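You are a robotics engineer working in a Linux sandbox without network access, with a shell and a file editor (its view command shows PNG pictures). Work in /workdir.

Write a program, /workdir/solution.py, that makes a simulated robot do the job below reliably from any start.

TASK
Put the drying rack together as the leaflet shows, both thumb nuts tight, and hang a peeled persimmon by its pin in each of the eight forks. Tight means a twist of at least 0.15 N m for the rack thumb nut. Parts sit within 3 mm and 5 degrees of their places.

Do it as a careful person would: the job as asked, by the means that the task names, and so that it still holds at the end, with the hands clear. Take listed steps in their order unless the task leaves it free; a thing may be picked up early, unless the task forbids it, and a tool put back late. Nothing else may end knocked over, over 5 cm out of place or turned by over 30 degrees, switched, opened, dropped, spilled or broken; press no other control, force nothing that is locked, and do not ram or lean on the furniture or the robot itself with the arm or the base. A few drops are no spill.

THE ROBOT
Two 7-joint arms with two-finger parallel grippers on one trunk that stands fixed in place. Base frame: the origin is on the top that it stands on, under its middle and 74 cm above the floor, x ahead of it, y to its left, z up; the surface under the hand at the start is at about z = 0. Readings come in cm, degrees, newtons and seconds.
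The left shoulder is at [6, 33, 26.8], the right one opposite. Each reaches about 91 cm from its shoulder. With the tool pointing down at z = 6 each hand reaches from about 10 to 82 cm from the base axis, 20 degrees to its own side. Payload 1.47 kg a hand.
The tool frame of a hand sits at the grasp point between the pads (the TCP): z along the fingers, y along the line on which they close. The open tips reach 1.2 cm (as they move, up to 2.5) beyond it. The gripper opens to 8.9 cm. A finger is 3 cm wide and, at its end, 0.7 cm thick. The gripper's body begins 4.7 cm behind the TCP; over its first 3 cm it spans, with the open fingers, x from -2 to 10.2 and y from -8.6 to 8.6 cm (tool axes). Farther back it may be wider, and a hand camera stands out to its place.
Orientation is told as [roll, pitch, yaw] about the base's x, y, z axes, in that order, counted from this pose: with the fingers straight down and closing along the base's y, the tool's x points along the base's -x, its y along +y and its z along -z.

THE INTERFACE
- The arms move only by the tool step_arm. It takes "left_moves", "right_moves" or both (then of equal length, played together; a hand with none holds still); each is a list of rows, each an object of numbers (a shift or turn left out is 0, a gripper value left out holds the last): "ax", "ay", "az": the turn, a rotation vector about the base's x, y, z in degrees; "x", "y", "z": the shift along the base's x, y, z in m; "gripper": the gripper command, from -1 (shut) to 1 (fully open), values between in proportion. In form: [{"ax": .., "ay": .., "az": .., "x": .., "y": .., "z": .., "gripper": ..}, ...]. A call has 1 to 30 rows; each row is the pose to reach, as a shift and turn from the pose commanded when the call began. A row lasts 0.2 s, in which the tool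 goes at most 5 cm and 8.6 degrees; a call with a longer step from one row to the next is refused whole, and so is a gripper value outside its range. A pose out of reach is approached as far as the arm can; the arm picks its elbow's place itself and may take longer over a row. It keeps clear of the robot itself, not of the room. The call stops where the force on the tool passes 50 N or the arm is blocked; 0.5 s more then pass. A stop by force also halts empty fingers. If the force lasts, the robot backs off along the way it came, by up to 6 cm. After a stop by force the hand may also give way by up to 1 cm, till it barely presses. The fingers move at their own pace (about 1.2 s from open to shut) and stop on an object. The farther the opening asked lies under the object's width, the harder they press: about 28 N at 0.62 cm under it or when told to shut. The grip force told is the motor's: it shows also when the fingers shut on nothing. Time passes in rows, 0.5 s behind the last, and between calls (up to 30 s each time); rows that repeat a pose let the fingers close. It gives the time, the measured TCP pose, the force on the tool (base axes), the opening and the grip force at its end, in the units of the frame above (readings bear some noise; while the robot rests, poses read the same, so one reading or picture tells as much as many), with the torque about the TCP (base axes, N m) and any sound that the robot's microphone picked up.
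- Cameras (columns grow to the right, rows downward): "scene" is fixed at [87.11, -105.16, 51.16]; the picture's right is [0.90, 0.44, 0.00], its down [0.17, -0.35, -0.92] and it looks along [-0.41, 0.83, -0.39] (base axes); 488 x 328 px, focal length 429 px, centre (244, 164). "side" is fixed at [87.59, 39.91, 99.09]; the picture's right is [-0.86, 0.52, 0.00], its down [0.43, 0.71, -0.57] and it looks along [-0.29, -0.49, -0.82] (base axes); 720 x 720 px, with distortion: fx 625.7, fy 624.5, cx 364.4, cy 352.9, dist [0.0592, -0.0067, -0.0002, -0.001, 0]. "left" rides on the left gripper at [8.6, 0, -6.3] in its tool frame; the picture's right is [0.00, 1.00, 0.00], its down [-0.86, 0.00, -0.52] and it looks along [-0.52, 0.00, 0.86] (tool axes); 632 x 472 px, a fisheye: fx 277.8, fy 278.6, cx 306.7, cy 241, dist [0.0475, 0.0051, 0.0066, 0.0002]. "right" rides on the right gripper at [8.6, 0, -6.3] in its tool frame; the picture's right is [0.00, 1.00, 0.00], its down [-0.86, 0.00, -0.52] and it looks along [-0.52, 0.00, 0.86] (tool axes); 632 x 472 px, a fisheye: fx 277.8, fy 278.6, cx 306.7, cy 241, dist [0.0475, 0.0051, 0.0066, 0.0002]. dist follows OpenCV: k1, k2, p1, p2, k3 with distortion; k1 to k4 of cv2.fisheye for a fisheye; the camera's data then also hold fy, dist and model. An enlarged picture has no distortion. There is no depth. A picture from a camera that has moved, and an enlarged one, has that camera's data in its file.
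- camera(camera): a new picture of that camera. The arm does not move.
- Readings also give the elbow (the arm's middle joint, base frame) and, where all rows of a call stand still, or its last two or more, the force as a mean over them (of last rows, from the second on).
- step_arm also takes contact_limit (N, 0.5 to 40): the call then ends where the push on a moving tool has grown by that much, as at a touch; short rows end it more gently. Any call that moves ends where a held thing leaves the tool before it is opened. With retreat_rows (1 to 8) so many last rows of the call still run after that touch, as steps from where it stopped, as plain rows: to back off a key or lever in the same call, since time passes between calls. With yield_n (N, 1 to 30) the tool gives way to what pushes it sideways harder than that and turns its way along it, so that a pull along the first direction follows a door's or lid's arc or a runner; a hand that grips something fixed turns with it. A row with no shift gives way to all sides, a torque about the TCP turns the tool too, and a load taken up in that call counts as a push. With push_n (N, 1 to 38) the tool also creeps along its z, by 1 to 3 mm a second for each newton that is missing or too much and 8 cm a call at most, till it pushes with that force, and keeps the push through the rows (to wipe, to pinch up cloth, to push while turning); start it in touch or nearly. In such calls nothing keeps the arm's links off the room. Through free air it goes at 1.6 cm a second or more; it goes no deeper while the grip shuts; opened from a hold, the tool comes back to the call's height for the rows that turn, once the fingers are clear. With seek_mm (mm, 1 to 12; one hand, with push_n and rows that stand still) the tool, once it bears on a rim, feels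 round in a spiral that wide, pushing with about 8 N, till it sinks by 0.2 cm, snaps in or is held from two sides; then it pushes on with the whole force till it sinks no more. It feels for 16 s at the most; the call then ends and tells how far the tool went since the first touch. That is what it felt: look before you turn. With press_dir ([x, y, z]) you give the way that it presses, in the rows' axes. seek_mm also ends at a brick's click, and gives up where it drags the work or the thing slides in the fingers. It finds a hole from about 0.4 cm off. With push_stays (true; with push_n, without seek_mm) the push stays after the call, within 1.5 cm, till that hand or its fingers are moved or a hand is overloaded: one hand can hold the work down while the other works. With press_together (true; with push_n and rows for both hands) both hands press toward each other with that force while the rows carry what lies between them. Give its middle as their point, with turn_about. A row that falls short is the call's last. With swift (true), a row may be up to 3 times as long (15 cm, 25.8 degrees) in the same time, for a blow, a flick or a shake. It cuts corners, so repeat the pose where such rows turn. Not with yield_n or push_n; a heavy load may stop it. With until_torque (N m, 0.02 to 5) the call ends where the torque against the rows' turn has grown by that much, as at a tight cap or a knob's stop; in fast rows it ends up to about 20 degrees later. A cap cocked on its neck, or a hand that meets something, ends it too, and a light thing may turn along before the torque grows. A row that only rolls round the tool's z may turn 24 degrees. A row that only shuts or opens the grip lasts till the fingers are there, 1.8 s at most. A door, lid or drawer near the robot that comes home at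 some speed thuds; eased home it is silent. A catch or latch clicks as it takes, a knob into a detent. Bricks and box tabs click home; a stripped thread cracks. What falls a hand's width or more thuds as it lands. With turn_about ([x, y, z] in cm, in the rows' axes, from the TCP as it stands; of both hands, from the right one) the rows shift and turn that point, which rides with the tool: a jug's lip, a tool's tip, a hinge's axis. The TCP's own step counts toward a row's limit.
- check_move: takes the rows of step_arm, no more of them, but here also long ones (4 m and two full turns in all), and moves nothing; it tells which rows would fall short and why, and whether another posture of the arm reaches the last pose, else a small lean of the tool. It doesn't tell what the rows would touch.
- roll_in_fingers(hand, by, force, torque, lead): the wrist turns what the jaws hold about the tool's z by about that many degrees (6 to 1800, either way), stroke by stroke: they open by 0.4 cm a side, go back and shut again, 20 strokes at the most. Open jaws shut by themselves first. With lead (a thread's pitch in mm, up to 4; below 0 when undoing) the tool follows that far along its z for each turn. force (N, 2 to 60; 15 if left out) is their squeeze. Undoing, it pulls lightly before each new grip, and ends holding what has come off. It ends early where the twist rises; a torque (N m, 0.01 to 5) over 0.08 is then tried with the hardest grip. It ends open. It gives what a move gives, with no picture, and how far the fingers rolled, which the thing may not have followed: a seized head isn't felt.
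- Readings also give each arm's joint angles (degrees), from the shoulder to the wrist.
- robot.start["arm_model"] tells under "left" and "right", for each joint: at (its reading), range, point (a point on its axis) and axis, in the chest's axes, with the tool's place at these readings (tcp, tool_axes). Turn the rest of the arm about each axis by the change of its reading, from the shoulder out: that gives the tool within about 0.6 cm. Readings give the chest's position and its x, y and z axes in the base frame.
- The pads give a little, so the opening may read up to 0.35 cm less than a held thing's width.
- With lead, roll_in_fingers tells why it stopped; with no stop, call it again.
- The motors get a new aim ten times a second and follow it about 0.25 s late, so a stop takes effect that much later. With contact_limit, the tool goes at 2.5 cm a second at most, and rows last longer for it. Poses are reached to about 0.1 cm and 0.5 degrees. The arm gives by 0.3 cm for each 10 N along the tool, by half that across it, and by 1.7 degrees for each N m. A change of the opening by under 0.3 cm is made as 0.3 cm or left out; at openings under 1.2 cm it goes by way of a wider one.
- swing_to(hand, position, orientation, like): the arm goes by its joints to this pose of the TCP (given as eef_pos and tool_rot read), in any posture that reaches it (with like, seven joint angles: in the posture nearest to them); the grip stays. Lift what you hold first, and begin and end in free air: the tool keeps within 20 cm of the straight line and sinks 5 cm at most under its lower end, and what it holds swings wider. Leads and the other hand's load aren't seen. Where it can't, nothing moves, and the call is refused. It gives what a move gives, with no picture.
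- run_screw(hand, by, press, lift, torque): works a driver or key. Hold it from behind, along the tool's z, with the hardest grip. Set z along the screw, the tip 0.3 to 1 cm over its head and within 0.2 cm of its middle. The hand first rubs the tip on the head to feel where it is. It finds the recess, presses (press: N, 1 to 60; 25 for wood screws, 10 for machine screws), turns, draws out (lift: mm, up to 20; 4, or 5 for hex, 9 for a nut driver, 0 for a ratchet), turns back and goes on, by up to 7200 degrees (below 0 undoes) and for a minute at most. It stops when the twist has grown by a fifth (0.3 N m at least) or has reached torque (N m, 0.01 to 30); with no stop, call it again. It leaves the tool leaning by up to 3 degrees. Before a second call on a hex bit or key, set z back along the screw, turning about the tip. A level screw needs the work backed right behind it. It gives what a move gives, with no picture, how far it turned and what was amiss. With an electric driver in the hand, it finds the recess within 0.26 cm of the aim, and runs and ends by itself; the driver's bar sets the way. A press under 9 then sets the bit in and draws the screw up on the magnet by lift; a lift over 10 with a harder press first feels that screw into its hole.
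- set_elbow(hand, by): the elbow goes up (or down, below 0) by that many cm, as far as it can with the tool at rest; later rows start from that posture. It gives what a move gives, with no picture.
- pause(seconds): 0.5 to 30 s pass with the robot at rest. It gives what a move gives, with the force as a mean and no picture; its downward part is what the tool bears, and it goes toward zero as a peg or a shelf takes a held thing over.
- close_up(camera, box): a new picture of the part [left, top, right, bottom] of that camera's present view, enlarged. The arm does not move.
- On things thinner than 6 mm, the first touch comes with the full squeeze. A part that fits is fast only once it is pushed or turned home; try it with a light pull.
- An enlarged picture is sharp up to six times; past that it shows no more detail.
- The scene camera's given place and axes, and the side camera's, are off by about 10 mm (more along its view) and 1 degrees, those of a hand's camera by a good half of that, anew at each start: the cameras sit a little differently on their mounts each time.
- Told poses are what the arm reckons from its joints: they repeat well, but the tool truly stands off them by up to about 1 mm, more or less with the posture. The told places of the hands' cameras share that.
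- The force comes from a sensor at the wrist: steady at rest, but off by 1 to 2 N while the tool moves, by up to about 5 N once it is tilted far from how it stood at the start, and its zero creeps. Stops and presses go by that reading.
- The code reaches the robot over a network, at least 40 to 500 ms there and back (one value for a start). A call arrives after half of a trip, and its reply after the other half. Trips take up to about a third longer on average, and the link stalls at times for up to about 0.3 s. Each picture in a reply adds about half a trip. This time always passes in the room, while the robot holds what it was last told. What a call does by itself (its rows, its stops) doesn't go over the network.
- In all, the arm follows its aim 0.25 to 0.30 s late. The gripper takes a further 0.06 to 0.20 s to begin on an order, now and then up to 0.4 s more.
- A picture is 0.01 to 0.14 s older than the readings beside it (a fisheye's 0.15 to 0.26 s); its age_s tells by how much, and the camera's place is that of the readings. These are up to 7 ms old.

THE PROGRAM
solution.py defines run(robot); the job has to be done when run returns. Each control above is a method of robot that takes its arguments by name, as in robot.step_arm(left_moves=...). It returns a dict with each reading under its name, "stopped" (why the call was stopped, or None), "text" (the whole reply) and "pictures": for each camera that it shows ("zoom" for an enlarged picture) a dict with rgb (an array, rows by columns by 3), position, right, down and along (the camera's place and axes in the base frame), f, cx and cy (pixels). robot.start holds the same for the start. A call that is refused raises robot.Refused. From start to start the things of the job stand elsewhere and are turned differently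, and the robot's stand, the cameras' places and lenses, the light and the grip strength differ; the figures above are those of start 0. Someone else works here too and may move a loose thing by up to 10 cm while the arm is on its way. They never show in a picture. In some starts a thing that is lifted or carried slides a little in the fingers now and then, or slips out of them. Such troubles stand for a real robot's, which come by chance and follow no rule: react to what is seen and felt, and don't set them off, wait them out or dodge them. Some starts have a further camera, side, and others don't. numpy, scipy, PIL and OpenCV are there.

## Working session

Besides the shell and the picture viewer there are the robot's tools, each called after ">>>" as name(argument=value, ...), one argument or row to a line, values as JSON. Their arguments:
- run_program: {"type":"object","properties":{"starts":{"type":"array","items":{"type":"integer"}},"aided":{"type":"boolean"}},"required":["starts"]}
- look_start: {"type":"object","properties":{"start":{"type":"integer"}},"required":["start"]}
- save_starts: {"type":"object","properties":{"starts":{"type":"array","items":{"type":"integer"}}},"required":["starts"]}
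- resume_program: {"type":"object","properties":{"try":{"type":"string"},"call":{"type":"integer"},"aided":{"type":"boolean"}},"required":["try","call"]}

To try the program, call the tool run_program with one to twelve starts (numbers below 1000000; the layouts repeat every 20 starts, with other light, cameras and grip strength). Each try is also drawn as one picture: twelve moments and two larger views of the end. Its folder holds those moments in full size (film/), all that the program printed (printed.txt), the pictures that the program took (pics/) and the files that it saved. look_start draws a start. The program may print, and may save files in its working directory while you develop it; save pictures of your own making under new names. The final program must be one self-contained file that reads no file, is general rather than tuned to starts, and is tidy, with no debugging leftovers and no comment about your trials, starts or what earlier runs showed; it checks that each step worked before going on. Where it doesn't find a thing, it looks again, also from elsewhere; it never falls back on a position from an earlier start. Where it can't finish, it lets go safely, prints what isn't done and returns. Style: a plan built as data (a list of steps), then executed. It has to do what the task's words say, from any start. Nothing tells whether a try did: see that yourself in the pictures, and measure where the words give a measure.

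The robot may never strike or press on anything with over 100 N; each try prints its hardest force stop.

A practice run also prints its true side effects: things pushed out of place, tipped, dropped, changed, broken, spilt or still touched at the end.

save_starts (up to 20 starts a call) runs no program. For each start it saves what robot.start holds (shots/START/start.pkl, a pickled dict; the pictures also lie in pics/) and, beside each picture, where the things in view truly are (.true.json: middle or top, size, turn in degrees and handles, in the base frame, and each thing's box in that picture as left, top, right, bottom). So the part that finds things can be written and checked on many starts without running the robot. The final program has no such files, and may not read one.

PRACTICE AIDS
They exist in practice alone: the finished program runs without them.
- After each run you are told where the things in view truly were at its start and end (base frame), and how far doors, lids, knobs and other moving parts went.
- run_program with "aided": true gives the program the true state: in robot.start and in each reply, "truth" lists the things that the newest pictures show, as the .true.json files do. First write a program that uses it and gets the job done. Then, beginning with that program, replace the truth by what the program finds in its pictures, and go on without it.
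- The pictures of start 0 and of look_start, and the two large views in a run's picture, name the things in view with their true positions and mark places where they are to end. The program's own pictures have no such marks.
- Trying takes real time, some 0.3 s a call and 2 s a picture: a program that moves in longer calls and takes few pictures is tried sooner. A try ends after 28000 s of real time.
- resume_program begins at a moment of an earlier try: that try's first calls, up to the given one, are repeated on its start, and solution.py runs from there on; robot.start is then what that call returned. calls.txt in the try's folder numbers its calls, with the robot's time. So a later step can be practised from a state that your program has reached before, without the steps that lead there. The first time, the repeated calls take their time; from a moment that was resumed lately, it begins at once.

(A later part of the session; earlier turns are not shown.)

```bash
cd /workdir; grep -n "" runs/050_start2048/log.txt | awk -F: '{print}' | sed -n '/^[0-9]*:5[4-9][0-9] /,/^[0-9]*:7[0-9][0-9] /p' | cut -c1-260 | head -70; cat src/37_kinds.py
```

```text
201:543 MOVED peeled persimmon [58.5 -3.9 10. ] yaw -143.0 tilt 1 5.9
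202:543 locate fruit [58.5  -3.87  6.79] y-71.1 t1.0 sup 0.71 moved [-0.02  0.01  0.  ]
203:543 CONFIRMED fork 2 [-0.21  0.02  0.  ] t0.9 time 1053.0
204:546 locate fruit [54.49 15.07  0.55] y-3.7 t0.5 sup 0.74 moved [-0.01  0.07  0.01]
205:546 inspected l persimmon [54.5 15.1  2.7] t0 sup [0.73] true [54.5, 15.0, 3.8] t0
206:549 settled persimmon [54.51 15.09  0.51] y17.2 t0.0 sup [0.72, 0.76]
207:553 took persimmon open 3.6 l [54.48, 15.11, 10.94] [0.1, -0.3, 167.6] F [0.3, 0.2, 0.1] T [-0.04, 0.04, 0.0] o 1.51 g 5.5 q [19, 17, 1, 115, 0, 48, 8]
208:555 in hand persimmon change [-0.05 -0.06  0.04 -0.06 -0.44  0.02] o 1.51 g 4.9
209:556 locate rail [53.91 -7.76 12.51] y-8.2 t0.9 sup 0.72 moved [ 0.    0.06 -0.04]
210:559    [step_arm] stopped in row 8 (left hand): the force on the tool (touch)
211:559 leave l [50.54, -2.64, 15.68] [0.2, 0.2, 82.4] F [0.1, 0.5, 1.0] T [-0.03, 0.01, 0.0] o 1.51 g 5.2 q [24, 24, 16, 99, -7, 59, -54]
212:559    held at [-0.18 -0.03  0.41]
213:564 MOVED peeled persimmon [50.5 -2.7 10. ] yaw -96.0 tilt 1 6.0
214:564 locate fruit [50.42 -2.7   6.76] y-63.4 t1.0 sup 0.67 moved [-0.18 -0.02  0.01]
215:564 CONFIRMED fork 3 [-0.05  0.04 -0.04] t0.9 time 1091.9
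216:569 locate fruit [ 54.64 -30.41   0.57] y-2.4 t0.2 sup 0.75 moved [ 0.02 -0.07 -0.  ]
217:569 inspected r persimmon [ 54.6 -30.4   2.8] t0 sup [0.75] true [54.6, -30.4, 3.8] t0
218:572 settled persimmon [ 54.62 -30.41   0.52] y25.8 t0.0 sup [0.74, 0.73]
219:576 took persimmon open 3.6 r [54.62, -30.36, 10.94] [0.0, -0.2, 175.9] F [0.3, 0.2, -0.8] T [-0.02, 0.09, -0.02] o 1.51 g 3.9 q [-6, 12, 9, 122, -3, 45, 9]
220:578    [step_arm] heard: thud | stopped in row 9 (right hand): the held thing left the tool; the commanded pose is now the measured one
221:578 SLIP [[42.96, 45.99, 35.01], [43.27, 4.01, 17.05]]
222:578 TROUBLE the right hand was stopped: stopped in row 9 (right hand): the held thing left the tool; the commanded pose is now the measured one
223:578 PRINT the persimmon at fork 4: the right hand was stopped: stopped in row 9 (right hand): the held thing left the tool; the commanded pose is now the measured one
224:580    [check_move] every row is in reach
225:583 MOVED peeled persimmon [46.1  3.6  3.3] yaw 103.0 tilt 0 10.0
226:594 loose pers [ 53.6 -38.5   2.8] t0 0.74/0.78 | pers [ 61.6 -47.7   2.8] t0 0.73/0.73 | pers [ 62.6 -39.6   2.8] t0 0.69/0.75 | pers [46.2  3.7  2.4] t0 0.72/0.72 | pers [ 49.7 -46.8   2.8] t0 0.71/0.73
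227:597    [set_elbow] left hand out of reach, approached as far as the arm can: row 1
228:597 ELBOW left 14.2->14.2 [42.95 46.01 35.01] [ 14. -19. -28. 114.  -9.  84.   8.]
229:602 locate fruit [46.04  3.65 -0.02] y-0.6 t0.2 sup 0.68 moved [-0.14 -0.   -0.21]
230:602 inspected r persimmon [46.1  3.7  2.2] t0 sup [0.67] true [46.1, 3.6, 3.3] t0
231:605 GENTLE right 6 6.1s
232:606 settled persimmon [46.06  3.66  0.03] y32.3 t0.0 sup [0.67, 0.69]
233:610 took persimmon open 3.6 r [46.03, 3.68, 10.46] [0.0, -0.1, -87.7] F [0.0, -0.1, -0.6] T [0.01, 0.05, -0.01] o 1.51 g 4.2 q [25, 23, 19, 109, -10, 49, -43]
234:612 in hand persimmon change [-0.03 -0.01  0.04  0.35 -0.04  0.02] o 1.51 g 3.8
235:613 locate rail [53.78 -7.73 12.5 ] y-8.7 t1.0 sup 0.68 moved [-0.13  0.03 -0.01]
236:616    [step_arm] stopped in row 8 (right hand): the force on the tool (touch)
237:616 leave r [42.67, -1.36, 15.66] [0.1, 0.0, -98.2] F [0.0, 0.4, 0.2] T [-0.03, 0.07, -0.01] o 1.51 g 3.7 q [22, 8, 19, 120, -3, 52, -39]
238:616    held at [-0.15 -0.15  0.4 ]
239:621 MOVED peeled persimmon [42.7 -1.5 10. ] yaw 93.0 tilt 1 5.7
240:621 locate fruit [42.65 -1.47  6.78] y18.7 t0.8 sup 0.71 moved [ 0.04 -0.06  0.  ]
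241:621 CONFIRMED fork 4 [-0.18 -0.05 -0.04] t0.7 time 1206.4
242:625 locate fruit [ 62.6  -39.6    0.62] y-10.4 t0.2 sup 0.71 moved [ 0.05 -0.01  0.02]
243:625 inspected r persimmon [ 62.6 -39.6   2.8] t0 sup [0.71] true [62.6, -39.6, 3.8] t0
244:628 settled persimmon [ 62.56 -39.6    0.52] y-29.4 t0.0 sup [0.7, 0.72]
245:632 took persimmon open 3.6 r [62.62, -39.63, 10.9] [0.1, -0.1, -179.4] F [-0.1, 0.5, -0.9] T [-0.07, 0.02, -0.02] o 1.57 g 3.8 q [-3, 26, -4, 102, 2, 52, -9]
246:634 in hand persimmon change [-0.06  0.03  0.04 -0.34 -0.04 -0.02] o 1.57 g 4.2
247:635 locate rail [53.87 -7.74 12.56] y-8.6 t1.1 sup 0.72 moved [ 0.09 -0.01  0.07]
248:638    [step_arm] stopped in row 7 (right hand): the force on the tool (touch)
249:638 leave r [65.12, -13.87, 15.84] [-0.3, -0.3, -98.3] F [0.0, -0.1, 0.2] T [-0.02, 0.07, -0.01] o 1.57 g 3.3 q [8, 34, 14, 82, -8, 65, -59]
250:638    held at [-0.23 -0.    0.62]
251:644 MOVED peeled persimmon [ 65.1 -14.   10.1] yaw -159.0 tilt 1 5.7
252:644 locate fruit [ 65.17 -14.06   6.95] y52.6 t0.8 sup 0.71 moved [ 0.11 -0.04 -0.  ]
253:644 CONFIRMED fork 5 [-0.29  0.04  0.17] t0.7 time 1249.0
254:648 locate fruit [ 61.65 -47.75   0.59] y-4.5 t0.2 sup 0.71 moved [ 0.09 -0.02 -0.01]
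255:648 inspected r persimmon [ 61.7 -47.8   2.8] t0 sup [0.71] true [61.6, -47.8, 3.8] t0
256:651 settled persimmon [ 61.62 -47.75   0.53] y-36.8 t0.0 sup [0.7, 0.71]
257:655 took persimmon open 3.6 r [61.58, -47.73, 10.92] [-0.1, -0.1, 173.0] F [-0.1, -0.2, -1.0] T [0.03, 0.03, 0.0] o 1.51 g 4.7 q [-7, 28, -9, 100, 6, 53, -12]
258:657 in hand persimmon change [-0.04  0.    0.02 -0.16 -0.88 -0.03] o 1.51 g 4.8
259:658 locate rail [53.84 -7.75 12.57] y-8.7 t0.8 sup 0.73 moved [-0.03 -0.01  0.01]
260:661    [step_arm] stopped in row 7 (right hand): the force on the tool (touch)
261:661 leave r [57.17, -12.77, 15.83] [-0.2, 0.6, -98.5] F [0.1, 0.1, -0.1] T [-0.05, -0.01, 0.0] o 1.43 g 18.0 q [10, 19, 13, 104, -4, 57, -57]
262:661    held at [-0.2  -0.02  0.62]
263:667 MOVED peeled persimmon [ 57.1 -12.8  10.1] yaw 172.0 tilt 1 5.8
264:667 locate fruit [ 57.08 -12.87   6.91] y51.6 t0.4 sup 0.63 moved [-0.03 -0.03 -0.02]
265:667 CONFIRMED fork 6 [-0.12  0.04  0.11] t0.3 time 1293.6
266:671 locate fruit [ 53.68 -38.54   0.59] y-3.3 t0.2 sup 0.73 moved [ 0.06 -0.04 -0.01]
267:671 inspected r persimmon [ 53.7 -38.5   2.8] t0 sup [0.73] true [53.6, -38.5, 3.8] t0
268:674 settled persimmon [ 53.66 -38.54   0.53] y-4.6 t0.0 sup [0.72, 0.72]
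269:678 took persimmon open 3.6 r [53.64, -38.49, 10.93] [0.1, -0.2, 175.3] F [0.4, 0.4, -0.6] T [-0.06, 0.1, -0.01] o 1.51 g 3.8 q [4, 11, -11, 124, 3, 45, -4]
270:680 in hand persimmon change [-0.06  0.02  0.07 -0.03 -0.07  0.02] o 1.51 g 5.0
# ------------------------------------------------------- the things of the job

FULL_OPENING, TIPS_UNDER_HEAD = 8.9, 0.3


def tip_reach(opening):
    """How far the finger tips stand beyond the TCP; the fingers swing on 5.5 cm links."""
    return math.sqrt(5.5 ** 2 - (opening / 2 - 0.9) ** 2) - 3.0


@dataclass(eq=False)
class Handle:
    """A line through a part along which the fingers can close on it, and how far past it their tips may go."""

    point: np.ndarray
    across: np.ndarray
    width: float
    depths: tuple
    cost: float = 0.0
    swings: bool = False


def handles(point, yaws, *details, **more):
    return [Handle(vec(*point), bearing(yaw), *details, **more) for yaw in yaws]


@dataclass(eq=False)
class Grip:
    """Where the finger tips' middle lies on a thing and how the tool is turned; the least tilt it can be set down with."""

    handle: Handle
    tips: Pose
    cost: float = 0.0
    rest_tilt: float = 0.0

    @property
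    def width(self):
        return self.handle.width

    @property
    def pivot(self):
        """The point about which the part swings in the fingers."""
        return self.handle.point if self.handle.swings else self.tips.p

    def tool(self, pose):
        return pose @ self.tips @ Pose((0.0, 0.0, -tip_reach(self.width)))


def from_above(handles_, height, cost=0.0):
    """Grips down an upright part with the tips at that height, and the camera on either side."""
    return [Grip(handle, Pose([*handle.point[:2], height], spin(heading(handle.across) + side) @ TOOL_DOWN), cost + handle.cost)
            for handle in handles_ for side in (-90, 90)]


def turned(attitude, yaws):
    return [level(0, 0, 0, yaw) @ attitude for yaw in yaws]


def tipped(shape, tilt, middle):
    """The shape tipped by that angle and resting on the floor, with its middle over the origin."""
    axes = turn([0, tilt, 0])
    return Pose((-middle * axes[0, 2], 0, -(shape.cloud @ axes[2]).min()), axes)


@dataclass(eq=False)
class Kind:
    """A kind of part: how it looks and lies, how it is taken and set down, and how the tool may be turned to place it."""

    name: str
    shape: Shape
    count: int
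    middle: float
    period: float
    tool_yaws: tuple
    colour: str
    coloured: np.ndarray
    rests: list
    landings: list
    handles: list
    top_grips: list
    pinch: float = FULL_OPENING

    def squared(self, yaw):
        """The nearest yaw at which the part lines up with the base."""
        return round(yaw / self.period) * self.period


def post_kind():
    lying = tipped(POST, 90, POST_WOOD / 2)
    flats = [handle for z, cost in ((7.5, 0.0), (5.0, 0.1), (9.3, 0.5), (2.5, 0.3), (1.0, 0.6))
             for handle in handles((0, 0, z), (0, 90), POST_WIDTH, (0.7, 0.0), cost)]
    return Kind("post", POST, 2, POST_WOOD / 2, 90, (0, 90, 180, 270), "wood", POST.skins[0] * [0.6, 0.6, 1],
                rests=[(STANDING_POST_PATTERN, turned(Pose(), range(0, 90, 10))), (LYING_POST_PATTERN, turned(lying, (0, 180)))],
                landings=[(Pose(), 0.0), (lying, 7.0)], handles=flats, top_grips=from_above(flats[:2], POST_WOOD - 2.2))


def rail_kind():
    bar = [Handle(vec(x, 0, RAIL_THICK / 2), bearing(90), RAIL_WIDTH, (0.55, 0.0), abs(x) / 4)
           for x in (0.0, -POST_PITCH, POST_PITCH)]
    return Kind("rail", RAIL, 1, RAIL_THICK / 2, 180, (0, 180), "green", RAIL.cloud[np.abs(RAIL.cloud[:, 1]) > 1.5],
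                rests=[(RAIL_PATTERN, [level(0, 0, z) for z in (0.0, 1.0)])],
                landings=[], handles=bar, top_grips=from_above(bar[:1], 0.25))


def nut_kind():
    lying, overturned = tipped(NUT, 90, 1.2), tipped(NUT, 180, 1.2)
    on_a_face = turned(Pose(), range(0, 45, 9)) + turned(overturned, range(0, 45, 9))
    flats = handles((0, 0, 1.25), range(0, 180, 45), NUT_FLATS, (0.8, 0.3, -0.1))
    faces = Handle(vec(0, 0, NUT_HEIGHT / 2), UP, NUT_HEIGHT, (0.8, 0.3), 0.7)
    return Kind("thumb nut", NUT, 2, 1.2, 45, tuple(range(0, 360, 45)), "red", NUT.skins[0] * [0.8, 0.8, 1],
                rests=[(NUT_PATTERN, on_a_face + turned(lying, range(0, 360, 12)))],
                landings=[(Pose(), 0.0), (tipped(NUT, 15, 1.2), 0.5), (lying, 7.0), (overturned, 14.0)],
                handles=flats + [faces], top_grips=from_above(flats, 0.7) + from_above(flats, 1.2, 0.7))


def fruit_kind():
    """The soft fruit is taken by its pin's head, and by its body only where the head can't be got at."""
    lying = tipped(FRUIT, 116, FRUIT_MIDDLE)
    leaning = [(tipped(FRUIT, tilt, FRUIT_MIDDLE), cost) for tilt, cost in ((20, 0.3), (40, 1.0))]
    head = handles((0, 0, FRUIT_HEIGHT - HEAD_THICK / 2), range(0, 180, 30), HEAD_WIDTH, (0.6, 0.45), swings=True)
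    body = handles((0, 0, FRUIT_MIDDLE), range(0, 180, 30), 5.0, (1.2, 0.7), 15.0)
    return Kind("persimmon", FRUIT, 8, FRUIT_MIDDLE, 1, (90, 270), "orange", FRUIT.skins[0] * [0.8, 0.8, 0.9],
                rests=[(FRUIT_PATTERN, [Pose()] + turned(lying, range(0, 360, 15)))],
                landings=[(Pose(), 0.0), *leaning, (lying, 4.0)],
                handles=head + body, top_grips=from_above(head, FRUIT_HEIGHT - HEAD_THICK - TIPS_UNDER_HEAD), pinch=0.3)


KINDS = RAILS, FRUITS, NUTS, POSTS = rail_kind(), fruit_kind(), nut_kind(), post_kind()


@dataclass(eq=False)
class Thing:
    """A loose part: how well its colours and its edges were seen, and the ways it may lie till it is seen from near."""

    kind: Kind
    pose: Pose
    guesses: list = field(default_factory=list)
    score: float = 1.0
    shown: float = 1.0

    @property
    def middle(self):
        return self.pose.at([0.0, 0.0, self.kind.middle])

    @property
    def cloud(self):
        return self.pose.at(self.kind.shape.cloud)

    @property
    def merit(self):
        return self.score * self.shown
```

```bash
cd /workdir; ls runs/050_start2048; cat runs/050_start2048/printed.txt | tail -5; grep -n "g 1[0-9]\.\| g [6-9]\." runs/0[45]*_start*/log.txt | grep -v "post\|rail\|nut\|tight\|o [23]\." | cut -c1-200 | head -30; cat src/40_arms.py
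```

```text
calls.txt
film
film.png
fits.pkl
log.pkl
log.txt
pics
printed.txt
solution.py
runs/043_start2000/log.txt:117:382 leave r [53.6, -12.32, 15.63] [0.0, 0.4, 172.0] F [0.2, -1.2, 1.3] T [0.11, 0.03, 0.01] o 1.49 g 16.1 q [25, 13, -1, 112, 0, 54, 31]
runs/043_start2001/log.txt:116:380 leave r [52.79, -10.93, 15.71] [0.0, 0.2, -179.4] F [0.3, -0.4, 0.5] T [0.05, 0.03, -0.02] o 1.44 g 17.7 q [21, 13, 5, 113, -2, 54, 26]
runs/043_start2001/log.txt:128:401 leave r [52.81, -2.94, 15.71] [0.0, 0.1, -179.4] F [0.1, -0.9, 0.8] T [0.03, 0.01, -0.02] o 1.48 g 18.1 q [27, 20, 6, 103, -2, 57, 34]
runs/043_start2001/log.txt:156:461 took persimmon open 3.6 r [54.6, -45.22, 10.91] [-0.4, -0.1, 171.0] F [0.1, -0.5, -0.5] T [0.07, 0.01, -0.02] o 1.52 g 6.0 q [7, 16, -22, 119, 9, 47, -12]
runs/043_start2001/log.txt:168:483 took persimmon open 3.6 r [55.28, -37.04, 10.96] [-0.2, 0.0, 173.3] F [0.3, -0.4, -0.4] T [0.06, 0.04, -0.02] o 1.52 g 6.2 q [17, 15, -22, 121, 8, 46, -4]
runs/043_start2001/log.txt:169:485 in hand persimmon change [-0.04 -0.05  0.04  0.26 -0.34  0.03] o 1.52 g 6.4
runs/043_start2001/log.txt:172:489 leave r [43.64, -10.85, 15.77] [0.0, 0.3, -179.1] F [0.0, -0.4, 0.7] T [0.06, 0.06, -0.01] o 1.52 g 6.2 q [32, -1, -1, 131, 0, 50, 30]
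runs/043_start2001/log.txt:192:530 took persimmon open 3.6 l [54.56, 14.95, 10.95] [0.2, 0.3, 162.1] F [0.0, 0.0, -1.2] T [0.01, 0.02, 0.0] o 1.52 g 6.3 q [14, 17, 7, 116, -3, 47, 4]
runs/043_start2002/log.txt:114:386 leave r [55.96, -0.18, 15.71] [-0.3, 0.7, 86.4] F [-0.5, 0.6, 1.0] T [-0.06, 0.06, 0.0] o 1.48 g 14.8 q [34, 28, -1, 90, 0, 62, 127]
runs/043_start2004/log.txt:122:405 took persimmon open 3.6 l [63.03, 15.01, 10.91] [-0.1, 0.1, 164.8] F [-0.2, -0.3, -0.8] T [0.04, -0.03, 0.02] o 1.52 g 8.8 q [6, 32, 14, 94, -9, 55, 8]
runs/043_start2004/log.txt:123:407 in hand persimmon change [ 0.01 -0.07  0.12  0.44 -0.16  0.  ] o 1.49 g 8.2
runs/043_start2004/log.txt:126:411 leave l [65.76, -3.26, 15.78] [0.4, 0.4, 75.4] F [0.0, -0.4, 0.1] T [0.07, -0.04, 0.02] o 1.49 g 7.7 q [21, 59, 26, 42, -22, 82, -66]
runs/043_start2004/log.txt:134:428 took persimmon open 3.6 r [67.47, -21.58, 10.41] [-0.3, 0.0, -156.2] F [0.9, -0.5, 1.0] T [0.08, 0.11, 0.03] o 1.49 g 8.2 q [8, 37, 3, 85, -2, 58, -12]
runs/043_start2004/log.txt:135:431 in hand persimmon change [-0.06  0.07  0.02 -0.43 -0.28 -0.01] o 1.49 g 8.2
runs/043_start2004/log.txt:138:435 leave r [58.0, -1.17, 15.66] [-0.9, 0.2, -104.3] F [0.7, 0.0, 1.9] T [0.06, 0.06, 0.03] o 1.49 g 7.7 q [19, 32, 16, 86, -8, 64, -39]
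runs/043_start2004/log.txt:146:451 took persimmon open 3.6 l [54.9, 13.3, 10.94] [-0.1, 0.2, 147.4] F [-0.1, -0.3, -0.7] T [0.04, -0.02, 0.01] o 1.49 g 7.1 q [-2, 21, 26, 113, -12, 48, -2]
runs/043_start2004/log.txt:147:453 in hand persimmon change [-0.07 -0.04  0.05 -0.43 -0.44  0.02] o 1.49 g 7.3
runs/043_start2004/log.txt:150:457 leave l [50.23, 1.04, 15.74] [-0.6, 0.9, 75.3] F [0.0, -0.1, 0.3] T [0.08, 0.02, 0.02] o 1.49 g 7.8 q [2, 22, 38, 106, -15, 56, -59]
runs/043_start2004/log.txt:158:473 took persimmon open 3.6 r [55.55, -30.55, 10.93] [-0.1, 0.0, -171.5] F [0.6, -0.5, 1.0] T [0.08, 0.08, 0.01] o 1.52 g 8.4 q [0, 14, 3, 120, -1, 46, -5]
runs/043_start2004/log.txt:159:476 in hand persimmon change [-0.1   0.04 -0.01  0.26 -0.45  0.04] o 1.49 g 8.1
runs/043_start2004/log.txt:162:480 leave r [42.67, 3.28, 15.65] [-0.4, 0.3, -104.1] F [0.3, -0.2, 1.6] T [0.06, 0.01, 0.02] o 1.49 g 7.9 q [22, 14, 24, 113, -6, 54, -27]
runs/043_start2004/log.txt:170:496 took persimmon open 3.6 r [64.45, -38.85, 10.94] [-0.1, -0.1, 162.7] F [0.9, -0.4, 0.7] T [0.07, 0.12, 0.02] o 1.49 g 8.1 q [-3, 30, -3, 97, 2, 54, 10]
runs/043_start2004/log.txt:171:498 in hand persimmon change [-0.1   0.04  0.02 -0.1  -1.52  0.02] o 1.49 g 8.2
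runs/043_start2004/log.txt:174:502 leave r [63.37, -12.05, 15.82] [-0.6, 1.3, -104.5] F [0.7, -0.2, 1.6] T [-0.01, 0.13, 0.02] o 1.49 g 7.7 q [6, 32, 17, 87, -8, 63, -51]
runs/043_start2004/log.txt:182:519 took persimmon open 3.6 r [64.29, -47.03, 10.9] [-0.2, 0.0, 163.6] F [0.7, -0.3, 0.5] T [0.06, 0.09, 0.02] o 1.49 g 7.0 q [-8, 32, -7, 93, 5, 55, 0]
runs/043_start2004/log.txt:183:521 in hand persimmon change [-0.08  0.02 -0.02 -0.23 -0.43 -0.01] o 1.49 g 6.9
runs/043_start2004/log.txt:186:525 leave r [55.63, -9.96, 15.79] [-0.6, 0.3, -104.2] F [1.3, -0.3, 1.6] T [0.01, 0.13, 0.03] o 1.49 g 6.9 q [10, 19, 16, 105, -6, 57, -47]
runs/043_start2004/log.txt:194:542 took persimmon open 3.6 r [55.42, -38.78, 10.96] [-0.4, -0.1, -174.0] F [0.6, -0.1, 0.8] T [0.01, 0.07, 0.02] o 1.49 g 6.9 q [1, 14, -8, 120, 3, 46, -15]
runs/043_start2004/log.txt:195:544 in hand persimmon change [-0.11  0.06 -0.02 -0.46 -0.39 -0.01] o 1.49 g 7.0
runs/043_start2004/log.txt:198:548 leave r [47.89, -7.84, 15.78] [-1.3, 0.4, -104.4] F [0.8, -0.2, 1.6] T [-0.04, 0.11, 0.02] o 1.49 g 6.5 q [19, 9, 12, 118, -1, 54, -44]
# ---------------------------------------------------------------------- arms

SHOULDERS = {"left": vec(6.0, 33.0, 26.8), "right": vec(6.0, -33.0, 26.8)}
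WRIST_BACK, WRIST_ASIDE, UPPER_ARM, FOREARM, ELBOW_KINK = 24.7, 7.6, 29.7, 35.2, 10.2
ARM_RADIUS, HOUSING_RADIUS, HOUSING_INWARD, HOUSING_LENGTH = 6.0, 7.0, 4.0, 14.0
LINK_RADII = np.array(2 * [HOUSING_RADIUS] + 4 * [ARM_RADIUS])
TWIST_LIMIT, WRIST_AHEAD, WRIST_OUT = 150.0, 26.0, 30.0
LEAST_GAP, EASY_GAP, EASY_SWIVEL = 0.1, 1.5, 55.0
STILL = np.zeros(6)


class Trouble(Exception):
    """A step didn't work out; the message says how."""


def tool_axes(yaw, lean=(0.0, 0.0, 0.0)):
    return turn(lean) @ spin(yaw) @ TOOL_DOWN


def yaw_and_lean(axes):
    lean = between(-UP, axes[:, 2])
    return heading((turn(-lean) @ axes @ TOOL_DOWN)[:, 0]), lean


def backed(pose, distance):
    return pose.shifted(-distance * pose.R[:, 2])


def hand_boxes(opening):
    """The hand as boxes (x0, x1, y0, y1, z0, z1) in the tool frame: two finger ends, then the rest."""
    tip, pad = tip_reach(opening), opening / 2
    links = ((1.5, 0.0, 0.75, -2.6, 0.0), (1.5, 0.0, 1.9, -4.6, -2.6), (2.0, 0.3, 4.1, -9.0, -4.6))
    fingers = [(-half, half, *sorted((side * (pad + inner), side * (pad + outer))), tip + z0, tip + z1)
               for half, inner, outer, z0, z1 in links for side in (-1, 1)]
    body = [(-2.0, 2.0, -5.2, 5.2, -6.3, -4.7), (-3.8, 3.8, -5.2, 5.2, -16.0, -6.3),
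            (-6.5, -3.5, -2.2, 2.2, -15.0, -9.5), (-4.6, 4.6, -4.6, 4.6, -26.0, -16.0)]
    camera = (3.0, 10.4, -2.2, 2.2, -10.5, -4.7)
    return np.array([*fingers, *body, camera])


def box_corners(box):
    return np.array(list(itertools.product(box[0:2], box[2:4], box[4:6])))


@functools.lru_cache(maxsize=None)
def hand_screen(opening):
    """The hand as its own camera sees it."""
    shape = Shape(1.0, 1.5)
    for box in hand_boxes(opening)[:-1]:
        shape.block(box_corners(box))
    return shape.done()


def in_rows(start, poses):
    """The poses, with more between those that lie farther apart than a row goes."""
    rows = []
    for a, b in zip([start, *poses], poses):
        twist = b.offset_from(a)
        count = math.ceil(max(norm(twist[:3]) / 4.8, norm(twist[3:]) / 8.4))
        rows += [a.nudged(twist * k / count) for k in range(1, count)] + [b]
    return rows


@functools.lru_cache(maxsize=None)
def least_rise(leaflet, name, way):
    """How steeply the upper arm has to rise on that bearing for its housing to pass over the leaflet."""
    shoulder = SHOULDERS[name]
    ahead, aside, up = level(*shoulder, way).local(leaflet.at(LEAFLET.cloud)).T
    bulge = np.sqrt(np.maximum(0.0, HOUSING_RADIUS ** 2 - (aside + np.sign(shoulder[1]) * HOUSING_INWARD) ** 2))
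    rise = np.degrees(np.arctan2(up, ahead) + np.arcsin(np.minimum(1.0, bulge / np.hypot(ahead, up))))
    return min(50.0, rise[bulge > 0.0].max(initial=-90.0))


class Skeleton:
    """An arm's chain of joints, to foresee where its links go."""

    def __init__(self, start, name):
        self.model = start["arm_model"][name]
        self.housing = -np.sign(SHOULDERS[name][1]) * HOUSING_INWARD
        self.chest = Pose(start["chest position"], np.transpose(start["chest axes"]))

    def joints(self, angles):
        """The points and axes of the joints, and the tool's pose."""
        model, frame, points, axes = self.model, self.chest, [], []
        for angle, point, axis in zip(angles - model["at"], np.array(model["point"]), unit(model["axis"])):
            points.append(frame.at(point))
            axes.append(frame.R @ axis)
            frame = frame @ Pose(point, turn(angle * axis)) @ Pose(-point)
        return np.array(points), np.array(axes), frame @ Pose(model["tcp"], np.transpose(model["tool_axes"]))

    def postures(self, angles, poses):
        """Yields the angles and points along each link, now and at each tool pose, as the joints turn least."""
        angles = np.array(angles, float)
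        points, axes, tool = self.joints(angles)
        for pose in [tool, *poses]:
            for _ in range(2):
                rates = np.vstack([np.radians(np.cross(axes, tool.p - points)).T, axes.T])
                angles = angles + rates.T @ np.linalg.solve(rates @ rates.T + 1e-4 * np.eye(6), pose.offset_from(tool))
                points, axes, tool = self.joints(angles)
            housing = points[1] + self.housing * axes[1] + np.outer([0.0, HOUSING_LENGTH], unit(points[2] - points[1]))
            bend = points[4] - axes[4] * ((points[4] - points[3]) @ axes[4])
            corners = np.array([*housing, points[2], points[3], bend, points[4], points[6]])
            yield angles, np.linspace(corners[:-1], corners[1:], 10)


class Link:
    """The robot, with its newest readings."""

    def __init__(self, robot):
        self.robot = robot
        self.readings = robot.start

    def call(self, control, **arguments):
        try:
            reply = getattr(self.robot, control)(**arguments)
        except self.robot.Refused as refusal:
            raise Trouble(f"{control} was refused: {refusal}") from None
        if "left_eef_pos" in reply:
            self.readings = reply
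        return reply


class Arm:
    """One arm with its gripper and camera; its links keep off the scene's tall things.

    Rows count from aim, the pose last commanded.
    """

    def __init__(self, link, name, scene):
        self.link, self.name, self.scene = link, name, scene
        self.skeleton = Skeleton(link.robot.start, name)
        self.shoulder = SHOULDERS[name]
        self.side = 1.0 if name == "left" else -1.0
        self.lens = Lens()
        self.optics = link.robot.start["pictures"][name]
        self.mount = self.pose.inverse() @ View(self.optics, self.lens).told
        self.aim = self.pose

    def read(self, what):
        return self.link.readings[f"{self.name}_{what}"]

    @property
    def pose(self):
        angles = Rotation.from_euler("xyz", self.read("tool_rot"), degrees=True)
        return Pose(self.read("eef_pos"), angles.as_matrix() @ TOOL_DOWN)

    @property
    def opening(self):
        return float(self.read("opening"))

    @property
    def squeeze(self):
        return float(self.read("gripper_force"))

    @property
    def force(self):
        return np.array(self.read("contact_force"), float)

    @property
    def swivel(self):
        """How far the upper arm has turned from the posture with the elbow up."""
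        return abs(self.read("joint angles")[2])

    def neutral_yaw(self, p):
        """The yaw at which the last joint is in the middle of its range."""
        return heading(p - self.shoulder) + 180.0

    def posed(self, p, twist=0.0):
        return Pose(p, tool_axes(self.neutral_yaw(np.asarray(p, float)) + twist))

    def twist(self, pose):
        return wrap(yaw_and_lean(pose.R)[0] - self.neutral_yaw(pose.p))

    def wrist(self, pose):
        """The forearm's end, counted from the shoulder."""
        along, back = pose.R[:, 2], backed(pose, WRIST_BACK).p - self.shoulder
        return back - WRIST_ASIDE * unit(back - (back @ along) * along)

    def spare_reach(self, pose):
        """How much farther the arm could stretch, with the upper arm kept over the leaflet."""
        wrist = self.wrist(pose)
        rise = max((least_rise(leaflet, self.name, round(heading(wrist))) for leaflet in self.scene.leaflets), default=-90.0)
        bend = math.radians(max(0.0, rise - ELBOW_KINK - heading([norm(wrist[:2]), wrist[2]])))
        return UPPER_ARM * math.cos(bend) + math.sqrt(FOREARM ** 2 - (UPPER_ARM * math.sin(bend)) ** 2) - norm(wrist)

    def reaches(self, pose, spare=0.7):
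        wrist = backed(pose, WRIST_BACK).p - self.shoulder
        folded = wrist[2] < -2.0 and norm(wrist[:2]) < WRIST_OUT
        return self.spare_reach(pose) > spare and abs(self.twist(pose)) < TWIST_LIMIT and not folded

    def within_reach(self, p, spare=2.5):
        """The point itself, or the nearest one toward the shoulder that the tool reaches pointing down."""
        p = np.array(p, float)
        while self.spare_reach(self.posed(p)) < spare:
            p[:2] += unit((self.shoulder - p)[:2])
        return p

    def eased(self, pose, most=30.0):
        """The pose, leaning outward about the finger tips by as much as the arm needs to reach it."""
        axis, tips = np.cross(unit((pose.p - self.shoulder) * [1, 1, 0]), UP), vec(0.0, 0.0, tip_reach(0.0))
        for lean in np.arange(most + 0.5):
            leaning = Pose(pose.at(tips), turn(lean * axis) @ pose.R) @ Pose(-tips)
            if self.spare_reach(leaning) > 0.75:
                break
        return leaning

    def forearm(self, pose):
        """Points along the forearm, from the wrist toward the raised elbow."""
        wrist = self.wrist(pose)
        way, span = unit(wrist), norm(wrist)
        ahead = min((span ** 2 + UPPER_ARM ** 2 - FOREARM ** 2) / (2 * span), UPPER_ARM)
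        elbow = ahead * way + math.sqrt(max(UPPER_ARM ** 2 - ahead ** 2, 0.0)) * unit(UP - way[2] * way)
        return self.shoulder + np.linspace(wrist, elbow, 8)

    def route(self, start, goal, stride=3.5, by=()):
        """Poses from start to goal, by way of points, that never take the last joint past its stop."""
        corners = np.array([start.p, *by, goal.p])
        lengths = np.r_[0.0, np.cumsum(np.linalg.norm(np.diff(corners, axis=0), axis=1) + 1e-9)]
        turn0, turn1 = (np.r_[self.twist(pose), yaw_and_lean(pose.R)[1]] for pose in (start, goal))
        count = math.ceil(lengths[-1] / stride + (abs(turn1[0] - turn0[0]) + norm(turn1[1:] - turn0[1:])) / 7.5)
        poses = []
        for share in np.arange(1, count + 1) / count:
            p = vec(*(np.interp(share * lengths[-1], lengths, corners[:, axis]) for axis in range(3)))
            twist, *lean = turn0 + share * (turn1 - turn0)
            poses.append(Pose(p, tool_axes(self.neutral_yaw(p) + twist, lean)))
        return poses

    def way(self, start, *goals, stride=3.5):
        """The routes from goal to goal, joined."""
        legs = [(a, b) for a, b in zip((start, *goals), goals) if norm(b.offset_from(a)) > 1e-3]
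        return [pose for a, b in legs for pose in self.route(a, b, stride)]

    def rows(self, twists, opening=None):
        names, scales = ("x", "y", "z", "ax", "ay", "az"), (0.01, 0.01, 0.01, 1, 1, 1)
        grip = {} if opening is None else {"gripper": float(np.clip(2 * opening / FULL_OPENING - 1, -1, 1))}
        return {f"{self.name}_moves": [dict(zip(names, map(float, np.multiply(twist, scales))), **grip) for twist in twists]}

    def free_rows(self, poses, gap=LEAST_GAP, swivel=180.0):
        """How many of the poses the arm passes before a link draws that near to something or the upper arm turns that far."""
        angles, links = map(np.array, zip(*self.skeleton.postures(self.read("joint angles"), poses)))
        aside = [shape.tree.query(pose.local(links), distance_upper_bound=10.0)[0] for shape, pose in self.scene.mounted()]
        room, turned_by = (np.min([links[..., 2], *aside], axis=0) - LINK_RADII).min((1, 2)), np.abs(angles[:, 2])
        free = (room[1:] > min(gap, room[0] - 0.2)) & (turned_by[1:] < max(swivel, turned_by[0] + 2.0))
        return len(poses) if free.all() else int(np.argmin(free))

    def raise_elbow(self):
        self.link.call("set_elbow", hand=self.name, by=20.0)

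    def step(self, twists, opening=None, **options):
        """Plays rows given as twists from the aim, with the elbow up if it has to be. Gives why it was stopped, or None."""
        poses = [self.aim.nudged(np.asarray(twist, float)) for twist in twists]
        if self.free_rows(poses) < len(poses):
            self.raise_elbow()
            if self.free_rows(poses) < len(poses):
                raise Trouble(f"the {self.name} arm would touch something")
        reply = self.link.call("step_arm", **self.rows(twists, opening), **options)
        if reply["stopped"] and "contact_limit" in options and norm(twists[-1][3:]) < 1e-6:
            way = unit(poses[-1].p - self.aim.p)
            self.aim = self.aim.shifted(way * (way @ (self.pose.p - self.aim.p)))
        elif reply["stopped"] or "push_n" in options or "yield_n" in options:
            self.aim = self.pose
        else:
            self.aim = poses[-1]
        error = self.pose.offset_from(self.aim)
        if norm(error[:3]) > 0.4 or norm(error[3:]) > 2.5:
            self.aim = self.pose
        return reply["stopped"]

    def follow(self, poses, gently=False):
        """Goes through free air along the poses, and has to arrive; gently, it goes slowly and stops at a touch."""
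        poses, options = in_rows(self.aim, poses), {"contact_limit": 12.0} if gently else {}
        while poses:
            if self.free_rows(poses[:4], EASY_GAP, EASY_SWIVEL) < len(poses[:4]):
                self.raise_elbow()
            count = max(4, self.free_rows(poses[:22], EASY_GAP, EASY_SWIVEL))
            stretch, poses = in_rows(self.aim, poses[:count]), poses[count:]
            rest, slack = ([], 3.0) if poses else (stretch[-1:], 1.0)
            if stopped := self.step([pose.offset_from(self.aim) for pose in stretch + rest], **options):
                raise Trouble(f"the {self.name} hand was stopped: {stopped}")
            error = self.pose.offset_from(stretch[-1])
            if norm(error[:3]) > slack or norm(error[3:]) > 4.0 * slack:
                raise Trouble(f"the {self.name} hand fell short of its goal")

    def go(self, *goals, stride=3.5):
        self.follow(self.way(self.aim, *goals, stride=stride) or [self.aim])

    def slide(self, p):
        """A straight move that leaves the tool's axes as they are."""
        self.follow([Pose(q, self.aim.R) for q in np.linspace(self.aim.p, p, 2 + int(norm(p - self.aim.p) / 3.5))[1:]])

    def could_go(self, *goals):
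        """Whether the joints and the links' room allow that way; nothing moves."""
        legs = [self.route(a, b) for a, b in zip((self.aim, *goals), goals)]
        poses = [pose for leg in legs for pose in leg]
        twists = [pose.offset_from(self.aim) for leg in legs for pose in leg[::-5][::-1]]
        return ("every row is in reach" in self.link.call("check_move", **self.rows(twists[:30]))["text"]
                and self.free_rows(poses) == len(poses))

    def feel(self, shift, limit, stride=0.5):
        """A straight move that ends at a touch of that many newtons. Gives why it was stopped, or None."""
        count = int(np.clip(math.ceil(norm(shift) / stride), 1, 29))
        shares = [*(np.arange(1, count + 1) / count), 1.0]
        return self.step([np.r_[share * np.asarray(shift), 0, 0, 0] for share in shares], contact_limit=limit)

    def roll(self, angle, rate, **options):
        """Turns about the tool's z, clockwise as seen along the fingers."""
        count = math.ceil(abs(angle) / rate)
        return self.step([np.r_[0, 0, 0, self.aim.R[:, 2] * angle * k / count] for k in range(1, count + 1)], **options)

    def grip(self, opening):
        self.step([STILL], opening)

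    def wait(self, seconds=0.5):
        self.link.call("pause", seconds=seconds)

    def screens(self):
        return [(hand_screen(round(self.opening, 1)), self.pose)]

    def wide_view(self):
        picture = self.link.call("camera", camera=self.name)["pictures"][self.name]
        return View(picture, self.lens, self.screens())

    def outlook(self, pose):
        """A view with no picture in it, as the camera would have it with the tool at that pose."""
        view = View(self.optics, self.lens)
        view.told = pose @ self.mount
        return view

    def close_view(self, points, border=1.0):
        """An enlarged picture of the given points with some room about them."""
        whole = self.outlook(self.pose)
        points = np.asarray(points, float).reshape(-1, 3)
        pixels = whole.project(points)
        room = border * whole.focal[0] / np.linalg.norm(points - whole.eye.p, axis=1).min()
        low, high = pixels.min(0) - room, pixels.max(0) + room
        half = float(np.clip((high - low).max() / 2, 45, 200))
        middle = np.clip((low + high) / 2, half, whole.size - half)
        box = [int(v) for v in (*(middle - half), *(middle + half))]
        picture = self.link.call("close_up", camera=self.name, box=box)["pictures"]["zoom"]
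        return View(picture, self.lens, self.screens())

    def unfold(self, position):
        """Swings to the position with the elbow up and the last joint mid-range."""
        outward = heading(position - self.shoulder)
        self.link.call("swing_to", hand=self.name, position=[float(v) for v in position],
                       orientation=[0.0, 0.0, float(wrap(outward + 180.0))], like=[-self.side * outward, 0, 0, 110, 0, 75, 0])
        self.wait()
        self.aim = self.pose
```

```bash
cd /workdir; head -20 runs/050_start2048/calls.txt | cut -c1-200; grep -n "thud\|left the tool" runs/050_start2048/calls.txt | cut -c1-250; wc -l runs/050_start2048/calls.txt; cat dev/peek.py; cat dev/devtools.py | head -60
```

```text
1 1.1 s step_arm
2 2.6 s step_arm
3 3.9 s step_arm
4 6.2 s step_arm
5 9.8 s swing_to
6 11.0 s pause
7 11.9 s step_arm
8 16.1 s swing_to
9 17.2 s pause
10 18.1 s step_arm
11 20.5 s step_arm
12 20.6 s camera
13 23.6 s step_arm
14 23.8 s camera
15 26.8 s step_arm
16 26.9 s camera
17 31.1 s step_arm
18 33.5 s step_arm
19 33.6 s camera
20 36.6 s step_arm
744 runs/050_start2048/calls.txt
import cv2,numpy as np
def run(robot):
    print(robot.start['text'][:1500])
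    for cam in ('scene','side'):
        try: cv2.imwrite(f'peek_{cam}.png',np.asarray(robot.camera(camera=cam)['pictures'][cam]['rgb'])[:,:,::-1])
        except Exception as e: print(cam,e)
    cv2.imwrite('peek_zoom.png',np.asarray(robot.close_up(camera='scene',box=[0,0,300,240])['pictures']['zoom']['rgb'])[:,:,::-1])
import pickle as _pk, builtins as _bi, time as _tm, traceback as _tb
np.set_printoptions(suppress=True,precision=2,linewidth=220)
LOG=[]; NCALL=[0]; TRUTH={}; _F=open('log.txt','w'); _T0=_tm.time()
def note(*a): _bi.print(NCALL[0],*a,file=_F,flush=True)
_call=Link.call
def _logged(self,control,**a):
    r=_call(self,control,**a); NCALL[0]+=1
    if r.get('pictures'):
        key=a.get('camera'); pics={k:{**{x:y for x,y in p.items() if x!='rgb'},'png':cv2.imencode('.png',np.asarray(p['rgb']))[1]} for k,p in r['pictures'].items()}
        LOG.append((NCALL[0],key,{'pictures':pics,'truth':r.get('truth')},{k:v for k,v in self.readings.items() if k not in('pictures','truth','text')}))
    if r.get('truth'): TRUTH['now']=r['truth']
    extra=[l for l in r['text'].split('\n') if not l.startswith(('left_','right_','left joints','right joints','chest','time_s'))]
    extra=[l.replace('changed by as much as was asked; the commanded pose now lies on the row\'s line, as far along as the tool got','(touch)') for l in extra]
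    if control not in('camera','close_up') and extra: note('   [%s]'%control,' | '.join(extra)[:300])
    return r
Link.call=_logged
def show(a,tag=''):
    note(tag,a.name[0],a.read('eef_pos'),a.read('tool_rot'),'F',a.read('contact_force'),'T',a.read('ft_torque'),'o',a.opening,'g',a.read('gripper_force'),'q',[round(q) for q in a.read('joint angles')])
def dump(): _pk.dump(LOG,open('log.pkl','wb'))
def fixed(link,cam,P,half):
    v=View(link.robot.start['pictures'][cam] if cam in link.robot.start['pictures'] else link.call('camera',camera=cam)['pictures'][cam],Lens()); u=np.clip(v.project(np.array(P,float)),half,v.size-half)
    return link.call('close_up',camera=cam,box=[int(x) for x in (*(u-half),*(u+half))])
def truth(name): return [t for t in TRUTH.get('now',[]) if name in t['name']]
def print(*a): note('PRINT',*a)
```

```bash
cd /workdir; printf 'def run(robot):\n    robot.pause(seconds=0.5)\n' > solution.py; sed -n 574,586p runs/050_start2048/calls.txt
```

```text
574 1111.7 s step_arm
575 1113.0 s step_arm
576 1114.5 s step_arm
577 1119.9 s step_arm
578 1122.1 s step_arm
579 1123.2 s step_arm
580 1123.3 s check_move
581 1126.2 s step_arm
582 1131.2 s step_arm
583 1131.3 s camera
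584 1134.3 s step_arm
585 1134.5 s camera
586 1137.5 s step_arm
```

>>> resume_program(
  try="050_start2048",
  call=583,
  aided=true,
)

```text
start 2048: the program ran to its end; ended at 1133 s after 1 calls; force stops 0; side effects: gam fruit2 broken; picture: runs/051_start2048/film.png
truly, at the start (base frame, cm): drying rack base middle [53.7, -7.8, 2.4], turned -9.0 degrees; rack post middle [41.2, -41.6, 7.1], turned 83.0 degrees; rack post middle [42.3, -32.6, 7.1], turned 83.0 degrees; fork rail middle [55.3, 26.9, 2.3], turned 179.0 degrees; peeled persimmon middle [61.6, -47.8, 3.8], turned 83.0 degrees; peeled persimmon middle [62.6, -39.6, 3.8], turned 120.0 degrees; peeled persimmon middle [63.5, -31.5, 3.8], turned 157.0 degrees; peeled persimmon middle [49.7, -46.8, 3.8], turned -66.0 degrees; peeled persimmon middle [53.6, -38.5, 3.8], turned -129.0 degrees; peeled persimmon middle [54.6, -30.4, 3.8], turned -92.0 degrees; peeled persimmon middle [63.0, 15.0, 3.8], turned -48.0 degrees; peeled persimmon middle [54.5, 15.0, 3.8], turned -11.0 degrees; rack thumb nut middle [40.2, 16.1, 1.5], turned 10.0 degrees; rack thumb nut middle [35.9, 6.0, 1.3], turned -16.0 degrees; drying rack leaflet middle [24.0, -8.0, 13.3], turned 90.0 degrees; fork rail tray middle [52.5, 22.0, 0.8], turned 90.0 degrees
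truly, at the end (base frame, cm): drying rack base middle [53.8, -7.8, 2.4], turned -9.0 degrees; rack post middle [61.6, -8.9, 8.6], turned 80.0 degrees; rack post middle [45.9, -6.5, 8.6], turned 79.0 degrees; fork rail middle [53.8, -7.8, 13.3], turned 172.0 degrees; peeled persimmon middle [61.6, -47.8, 3.8], turned 83.0 degrees; peeled persimmon middle [62.6, -39.6, 3.8], turned 120.0 degrees; peeled persimmon middle [66.3, -5.1, 10.0], turned 63.0 degrees; peeled persimmon middle [49.7, -46.8, 3.8], turned -66.0 degrees; peeled persimmon middle [53.6, -38.5, 3.8], turned -129.0 degrees; peeled persimmon middle [46.1, 3.6, 3.3], turned 103.0 degrees; peeled persimmon middle [58.5, -3.9, 10.0], turned -143.0 degrees; peeled persimmon middle [50.5, -2.7, 10.0], turned -96.0 degrees; rack thumb nut middle [61.7, -8.8, 15.1], turned 27.0 degrees; rack thumb nut middle [45.9, -6.4, 15.1], turned -64.0 degrees; persimmon tray middle [52.6, -38.4, 1.3], turned 83.0 degrees; patchwork cloth middle [32.0, 48.3, 2.4], its own corners [[31.7, 49.5, 0.6], [35.0, 59.9, 0.6], [29.1, 44.7, 3.1], [35.2, 43.0, 1.4]], 15% lying open
```

```bash
cd /workdir; sed -n 140,203p runs/050_start2048/log.txt | cut -c1-260
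```

```text
284 in hand thumb nut change [ 0.01 -0.   -0.03 -0.1   0.04  0.03] o 2.6 g 22.1
285 locate rail [53.79 -7.78 12.54] y-8.7 t0.1 sup 0.69 moved [0.06 0.03 0.04]
287    [step_arm] stopped in row 19 (right hand): the force on the tool (touch)
287 touch 0.01 z 15.25 in base [-8.61  0.52] F [-0.1  0.8  0.8]
289    [step_arm] stopped in row 10 (right hand): the force on the tool (touch)
289 touch -0.48 z 14.77 in base [-8.11  0.11] F [-0.2  0.3  0.9]
289 leave r [61.76, -9.0, 17.99] [-0.4, 0.1, -142.9] F [-0.2, 0.3, 0.9] T [-0.05, 0.07, 0.01] o 2.6 g 23.0 q [-2, 33, 33, 85, -18, 67, -3]
289    held at [-0.11  0.11  0.68]
294 MOVED rack thumb nut [61.7 -9.1 15.6] yaw 59.0 tilt 0 2.1
294 locate nut [61.71 -9.07 14.73] y36.2 t0.5 sup 0.64 moved [ 0.01 -0.08  0.  ]
294 CONFIRMED the first stud [-0.13  0.15  0.64] t0.4 time 604.2
360    [step_arm] stopped in row 3 (right hand): the torque grew by the amount asked; the commanded pose is now the measured one
371 tight r [61.74, -9.19, 17.33] [-0.5, 0.2, -89.3] F [0.0, 0.0, 0.1] T [-0.07, 0.1, 0.29] o 2.6 g 22.9 q [-7, 35, 40, 86, -23, 68, -54]
377 MOVED rack thumb nut [61.7 -9.  15. ] yaw 27.0 tilt 0 0.6
377 locate nut [61.68 -9.   14.09] y3.5 t0.2 sup 0.64 moved [-0.02  0.07  0.01]
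377 CONFIRMED the first stud [-0.09  0.09  0.01] t0.2 time 746.8
382 locate nut [50.35 20.44  0.52] y-13.6 t0.2 sup 0.67 moved [ 0.01  0.17 -0.19]
385 locate nut [50.36 20.4   0.47] y-13.0 t0.2 sup 0.71 moved [ 0.01  0.13 -0.23]
385 inspected l thumb nut [50.4 20.4  1.7] t0 sup [0.61, 0.69] true [50.3, 20.4, 1.5] t0
389 settled thumb nut [50.35 20.42  0.5 ] y-14.5 t0.0 sup [0.67, 0.46, 0.71]
393 took thumb nut open 4.6 l [50.37, 20.42, 5.75] [-0.1, -0.4, 120.6] F [0.2, 0.1, 0.5] T [-0.03, 0.03, 0.01] o 2.6 g 22.9 q [19, 15, -3, 130, 1, 36, -44]
395 in hand thumb nut change [ 0.02 -0.09 -0.03 -0.27 -0.13 -0.03] o 2.6 g 22.6
396 locate rail [53.87 -7.79 12.54] y-8.6 t0.1 sup 0.73 moved [ 0.09 -0.01 -0.  ]
398    [step_arm] stopped in row 18 (left hand): the force on the tool (touch)
398 touch -0.03 z 15.22 in base [8.23 0.49] F [0.2 0.1 1.3]
400    [step_arm] stopped in row 12 (left hand): the force on the tool (touch)
400 touch -0.49 z 14.73 in base [7.84 0.01] F [0.  0.1 1.4]
400 leave l [45.87, -6.66, 17.94] [0.0, -0.9, 126.7] F [0.0, 0.1, 1.4] T [-0.01, 0.02, 0.01] o 2.6 g 23.0 q [36, 21, 10, 98, -4, 62, -6]
400    held at [-0.16  0.01  0.62]
405 MOVED rack thumb nut [45.9 -6.6 15.6] yaw -31.0 tilt 0 2.1
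405 locate nut [45.94 -6.58 14.72] y-8.3 t0.6 sup 0.69 moved [-0.03  0.   -0.01]
405 CONFIRMED the second stud [-0.16 -0.01  0.61] t0.5 time 803.4
466    [step_arm] stopped in row 18 (left hand): the torque grew by the amount asked; the commanded pose is now the measured one
475    [step_arm] stopped in row 3 (left hand): the torque grew by the amount asked; the commanded pose is now the measured one
487 tight l [46.03, -6.56, 17.29] [-0.1, -0.4, -178.5] F [0.2, -0.1, 0.7] T [-0.03, 0.01, 0.32] o 2.6 g 23.1 q [39, 21, 7, 99, -2, 60, 48]
492 MOVED rack thumb nut [45.9 -6.5 15. ] yaw -65.0 tilt 0 0.6
492 locate nut [45.91 -6.47 14.12] y-42.0 t0.2 sup 0.67 moved [-0.03  0.11  0.01]
492 CONFIRMED the second stud [-0.12 -0.12  0.01] t0.1 time 948.9
496 locate fruit [ 63.58 -31.46   0.51] y-4.6 t0.3 sup 0.73 moved [ 0.04 -0.01 -0.06]
496 inspected r persimmon [ 63.6 -31.5   2.7] t0 sup [0.73] true [63.5, -31.5, 3.8] t0
499 settled persimmon [ 63.6  -31.47   0.53] y-1.7 t0.0 sup [0.72, 0.75]
503 took persimmon open 3.6 r [63.59, -31.54, 10.87] [-0.2, -0.3, 178.0] F [0.2, 0.6, -0.6] T [-0.09, 0.06, -0.01] o 1.51 g 4.5 q [-2, 28, 4, 100, -2, 53, 5]
507 in hand persimmon change [-0.03 -0.04  0.08 -0.03 -0.3   0.01] o 1.51 g 4.5
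508 locate rail [53.82 -7.85 12.57] y-8.7 t0.1 sup 0.68 moved [-0.06 -0.06  0.03]
511    [step_arm] stopped in row 8 (right hand): the force on the tool (touch)
511 leave r [66.28, -5.17, 15.72] [-0.1, 0.1, 81.4] F [-0.2, 0.4, 0.9] T [-0.02, 0.08, -0.01] o 1.43 g 23.1 q [15, 44, 16, 66, -12, 71, 129]
511    held at [-0.14  0.14  0.54]
517 MOVED peeled persimmon [66.3 -5.1 10. ] yaw 63.0 tilt 1 5.9
517 locate fruit [66.46 -5.06  6.85] y-92.3 t1.7 sup 0.46 moved [ 0.09  0.1  -0.01]
517 CONFIRMED fork 1 [-0.26  0.04  0.08] t1.8 time 1003.3
521    [set_elbow] right hand out of reach, approached as far as the arm can: row 1
521 ELBOW right 2.9->2.9 [ 42.97 -46.05  34.96] [-54. -20.  29. 114.  10.  83.  -9.]
525 locate fruit [62.98 15.08  0.51] y-4.5 t0.3 sup 0.73 moved [-0.02  0.02  0.03]
525 inspected l persimmon [63.  15.1  2.7] t0 sup [0.73] true [63.0, 15.0, 3.8] t0
528 settled persimmon [63.01 15.08  0.52] y21.6 t0.0 sup [0.73, 0.76]
532 took persimmon open 3.6 l [62.99, 15.12, 10.89] [0.1, -0.3, 171.8] F [0.1, 0.2, 0.1] T [-0.04, 0.01, 0.0] o 1.51 g 4.6 q [17, 32, 0, 94, 0, 55, 9]
534 in hand persimmon change [-0.08 -0.04  0.01 -0.1  -0.13  0.03] o 1.48 g 4.5
535 locate rail [53.91 -7.83 12.55] y-8.2 t0.6 sup 0.71 moved [ 0.09  0.02 -0.02]
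538    [step_arm] stopped in row 8 (left hand): the force on the tool (touch)
538 leave l [58.5, -3.84, 15.68] [0.1, -0.3, 82.0] F [0.3, 0.3, 1.3] T [-0.03, 0.03, 0.0] o 1.48 g 4.7 q [23, 39, 18, 75, -12, 68, -56]
538    held at [-0.23 -0.09  0.44]
543 MOVED peeled persimmon [58.5 -3.9 10. ] yaw -143.0 tilt 1 5.9
543 locate fruit [58.5  -3.87  6.79] y-71.1 t1.0 sup 0.71 moved [-0.02  0.01  0.  ]
543 CONFIRMED fork 2 [-0.21  0.02  0.  ] t0.9 time 1053.0
```

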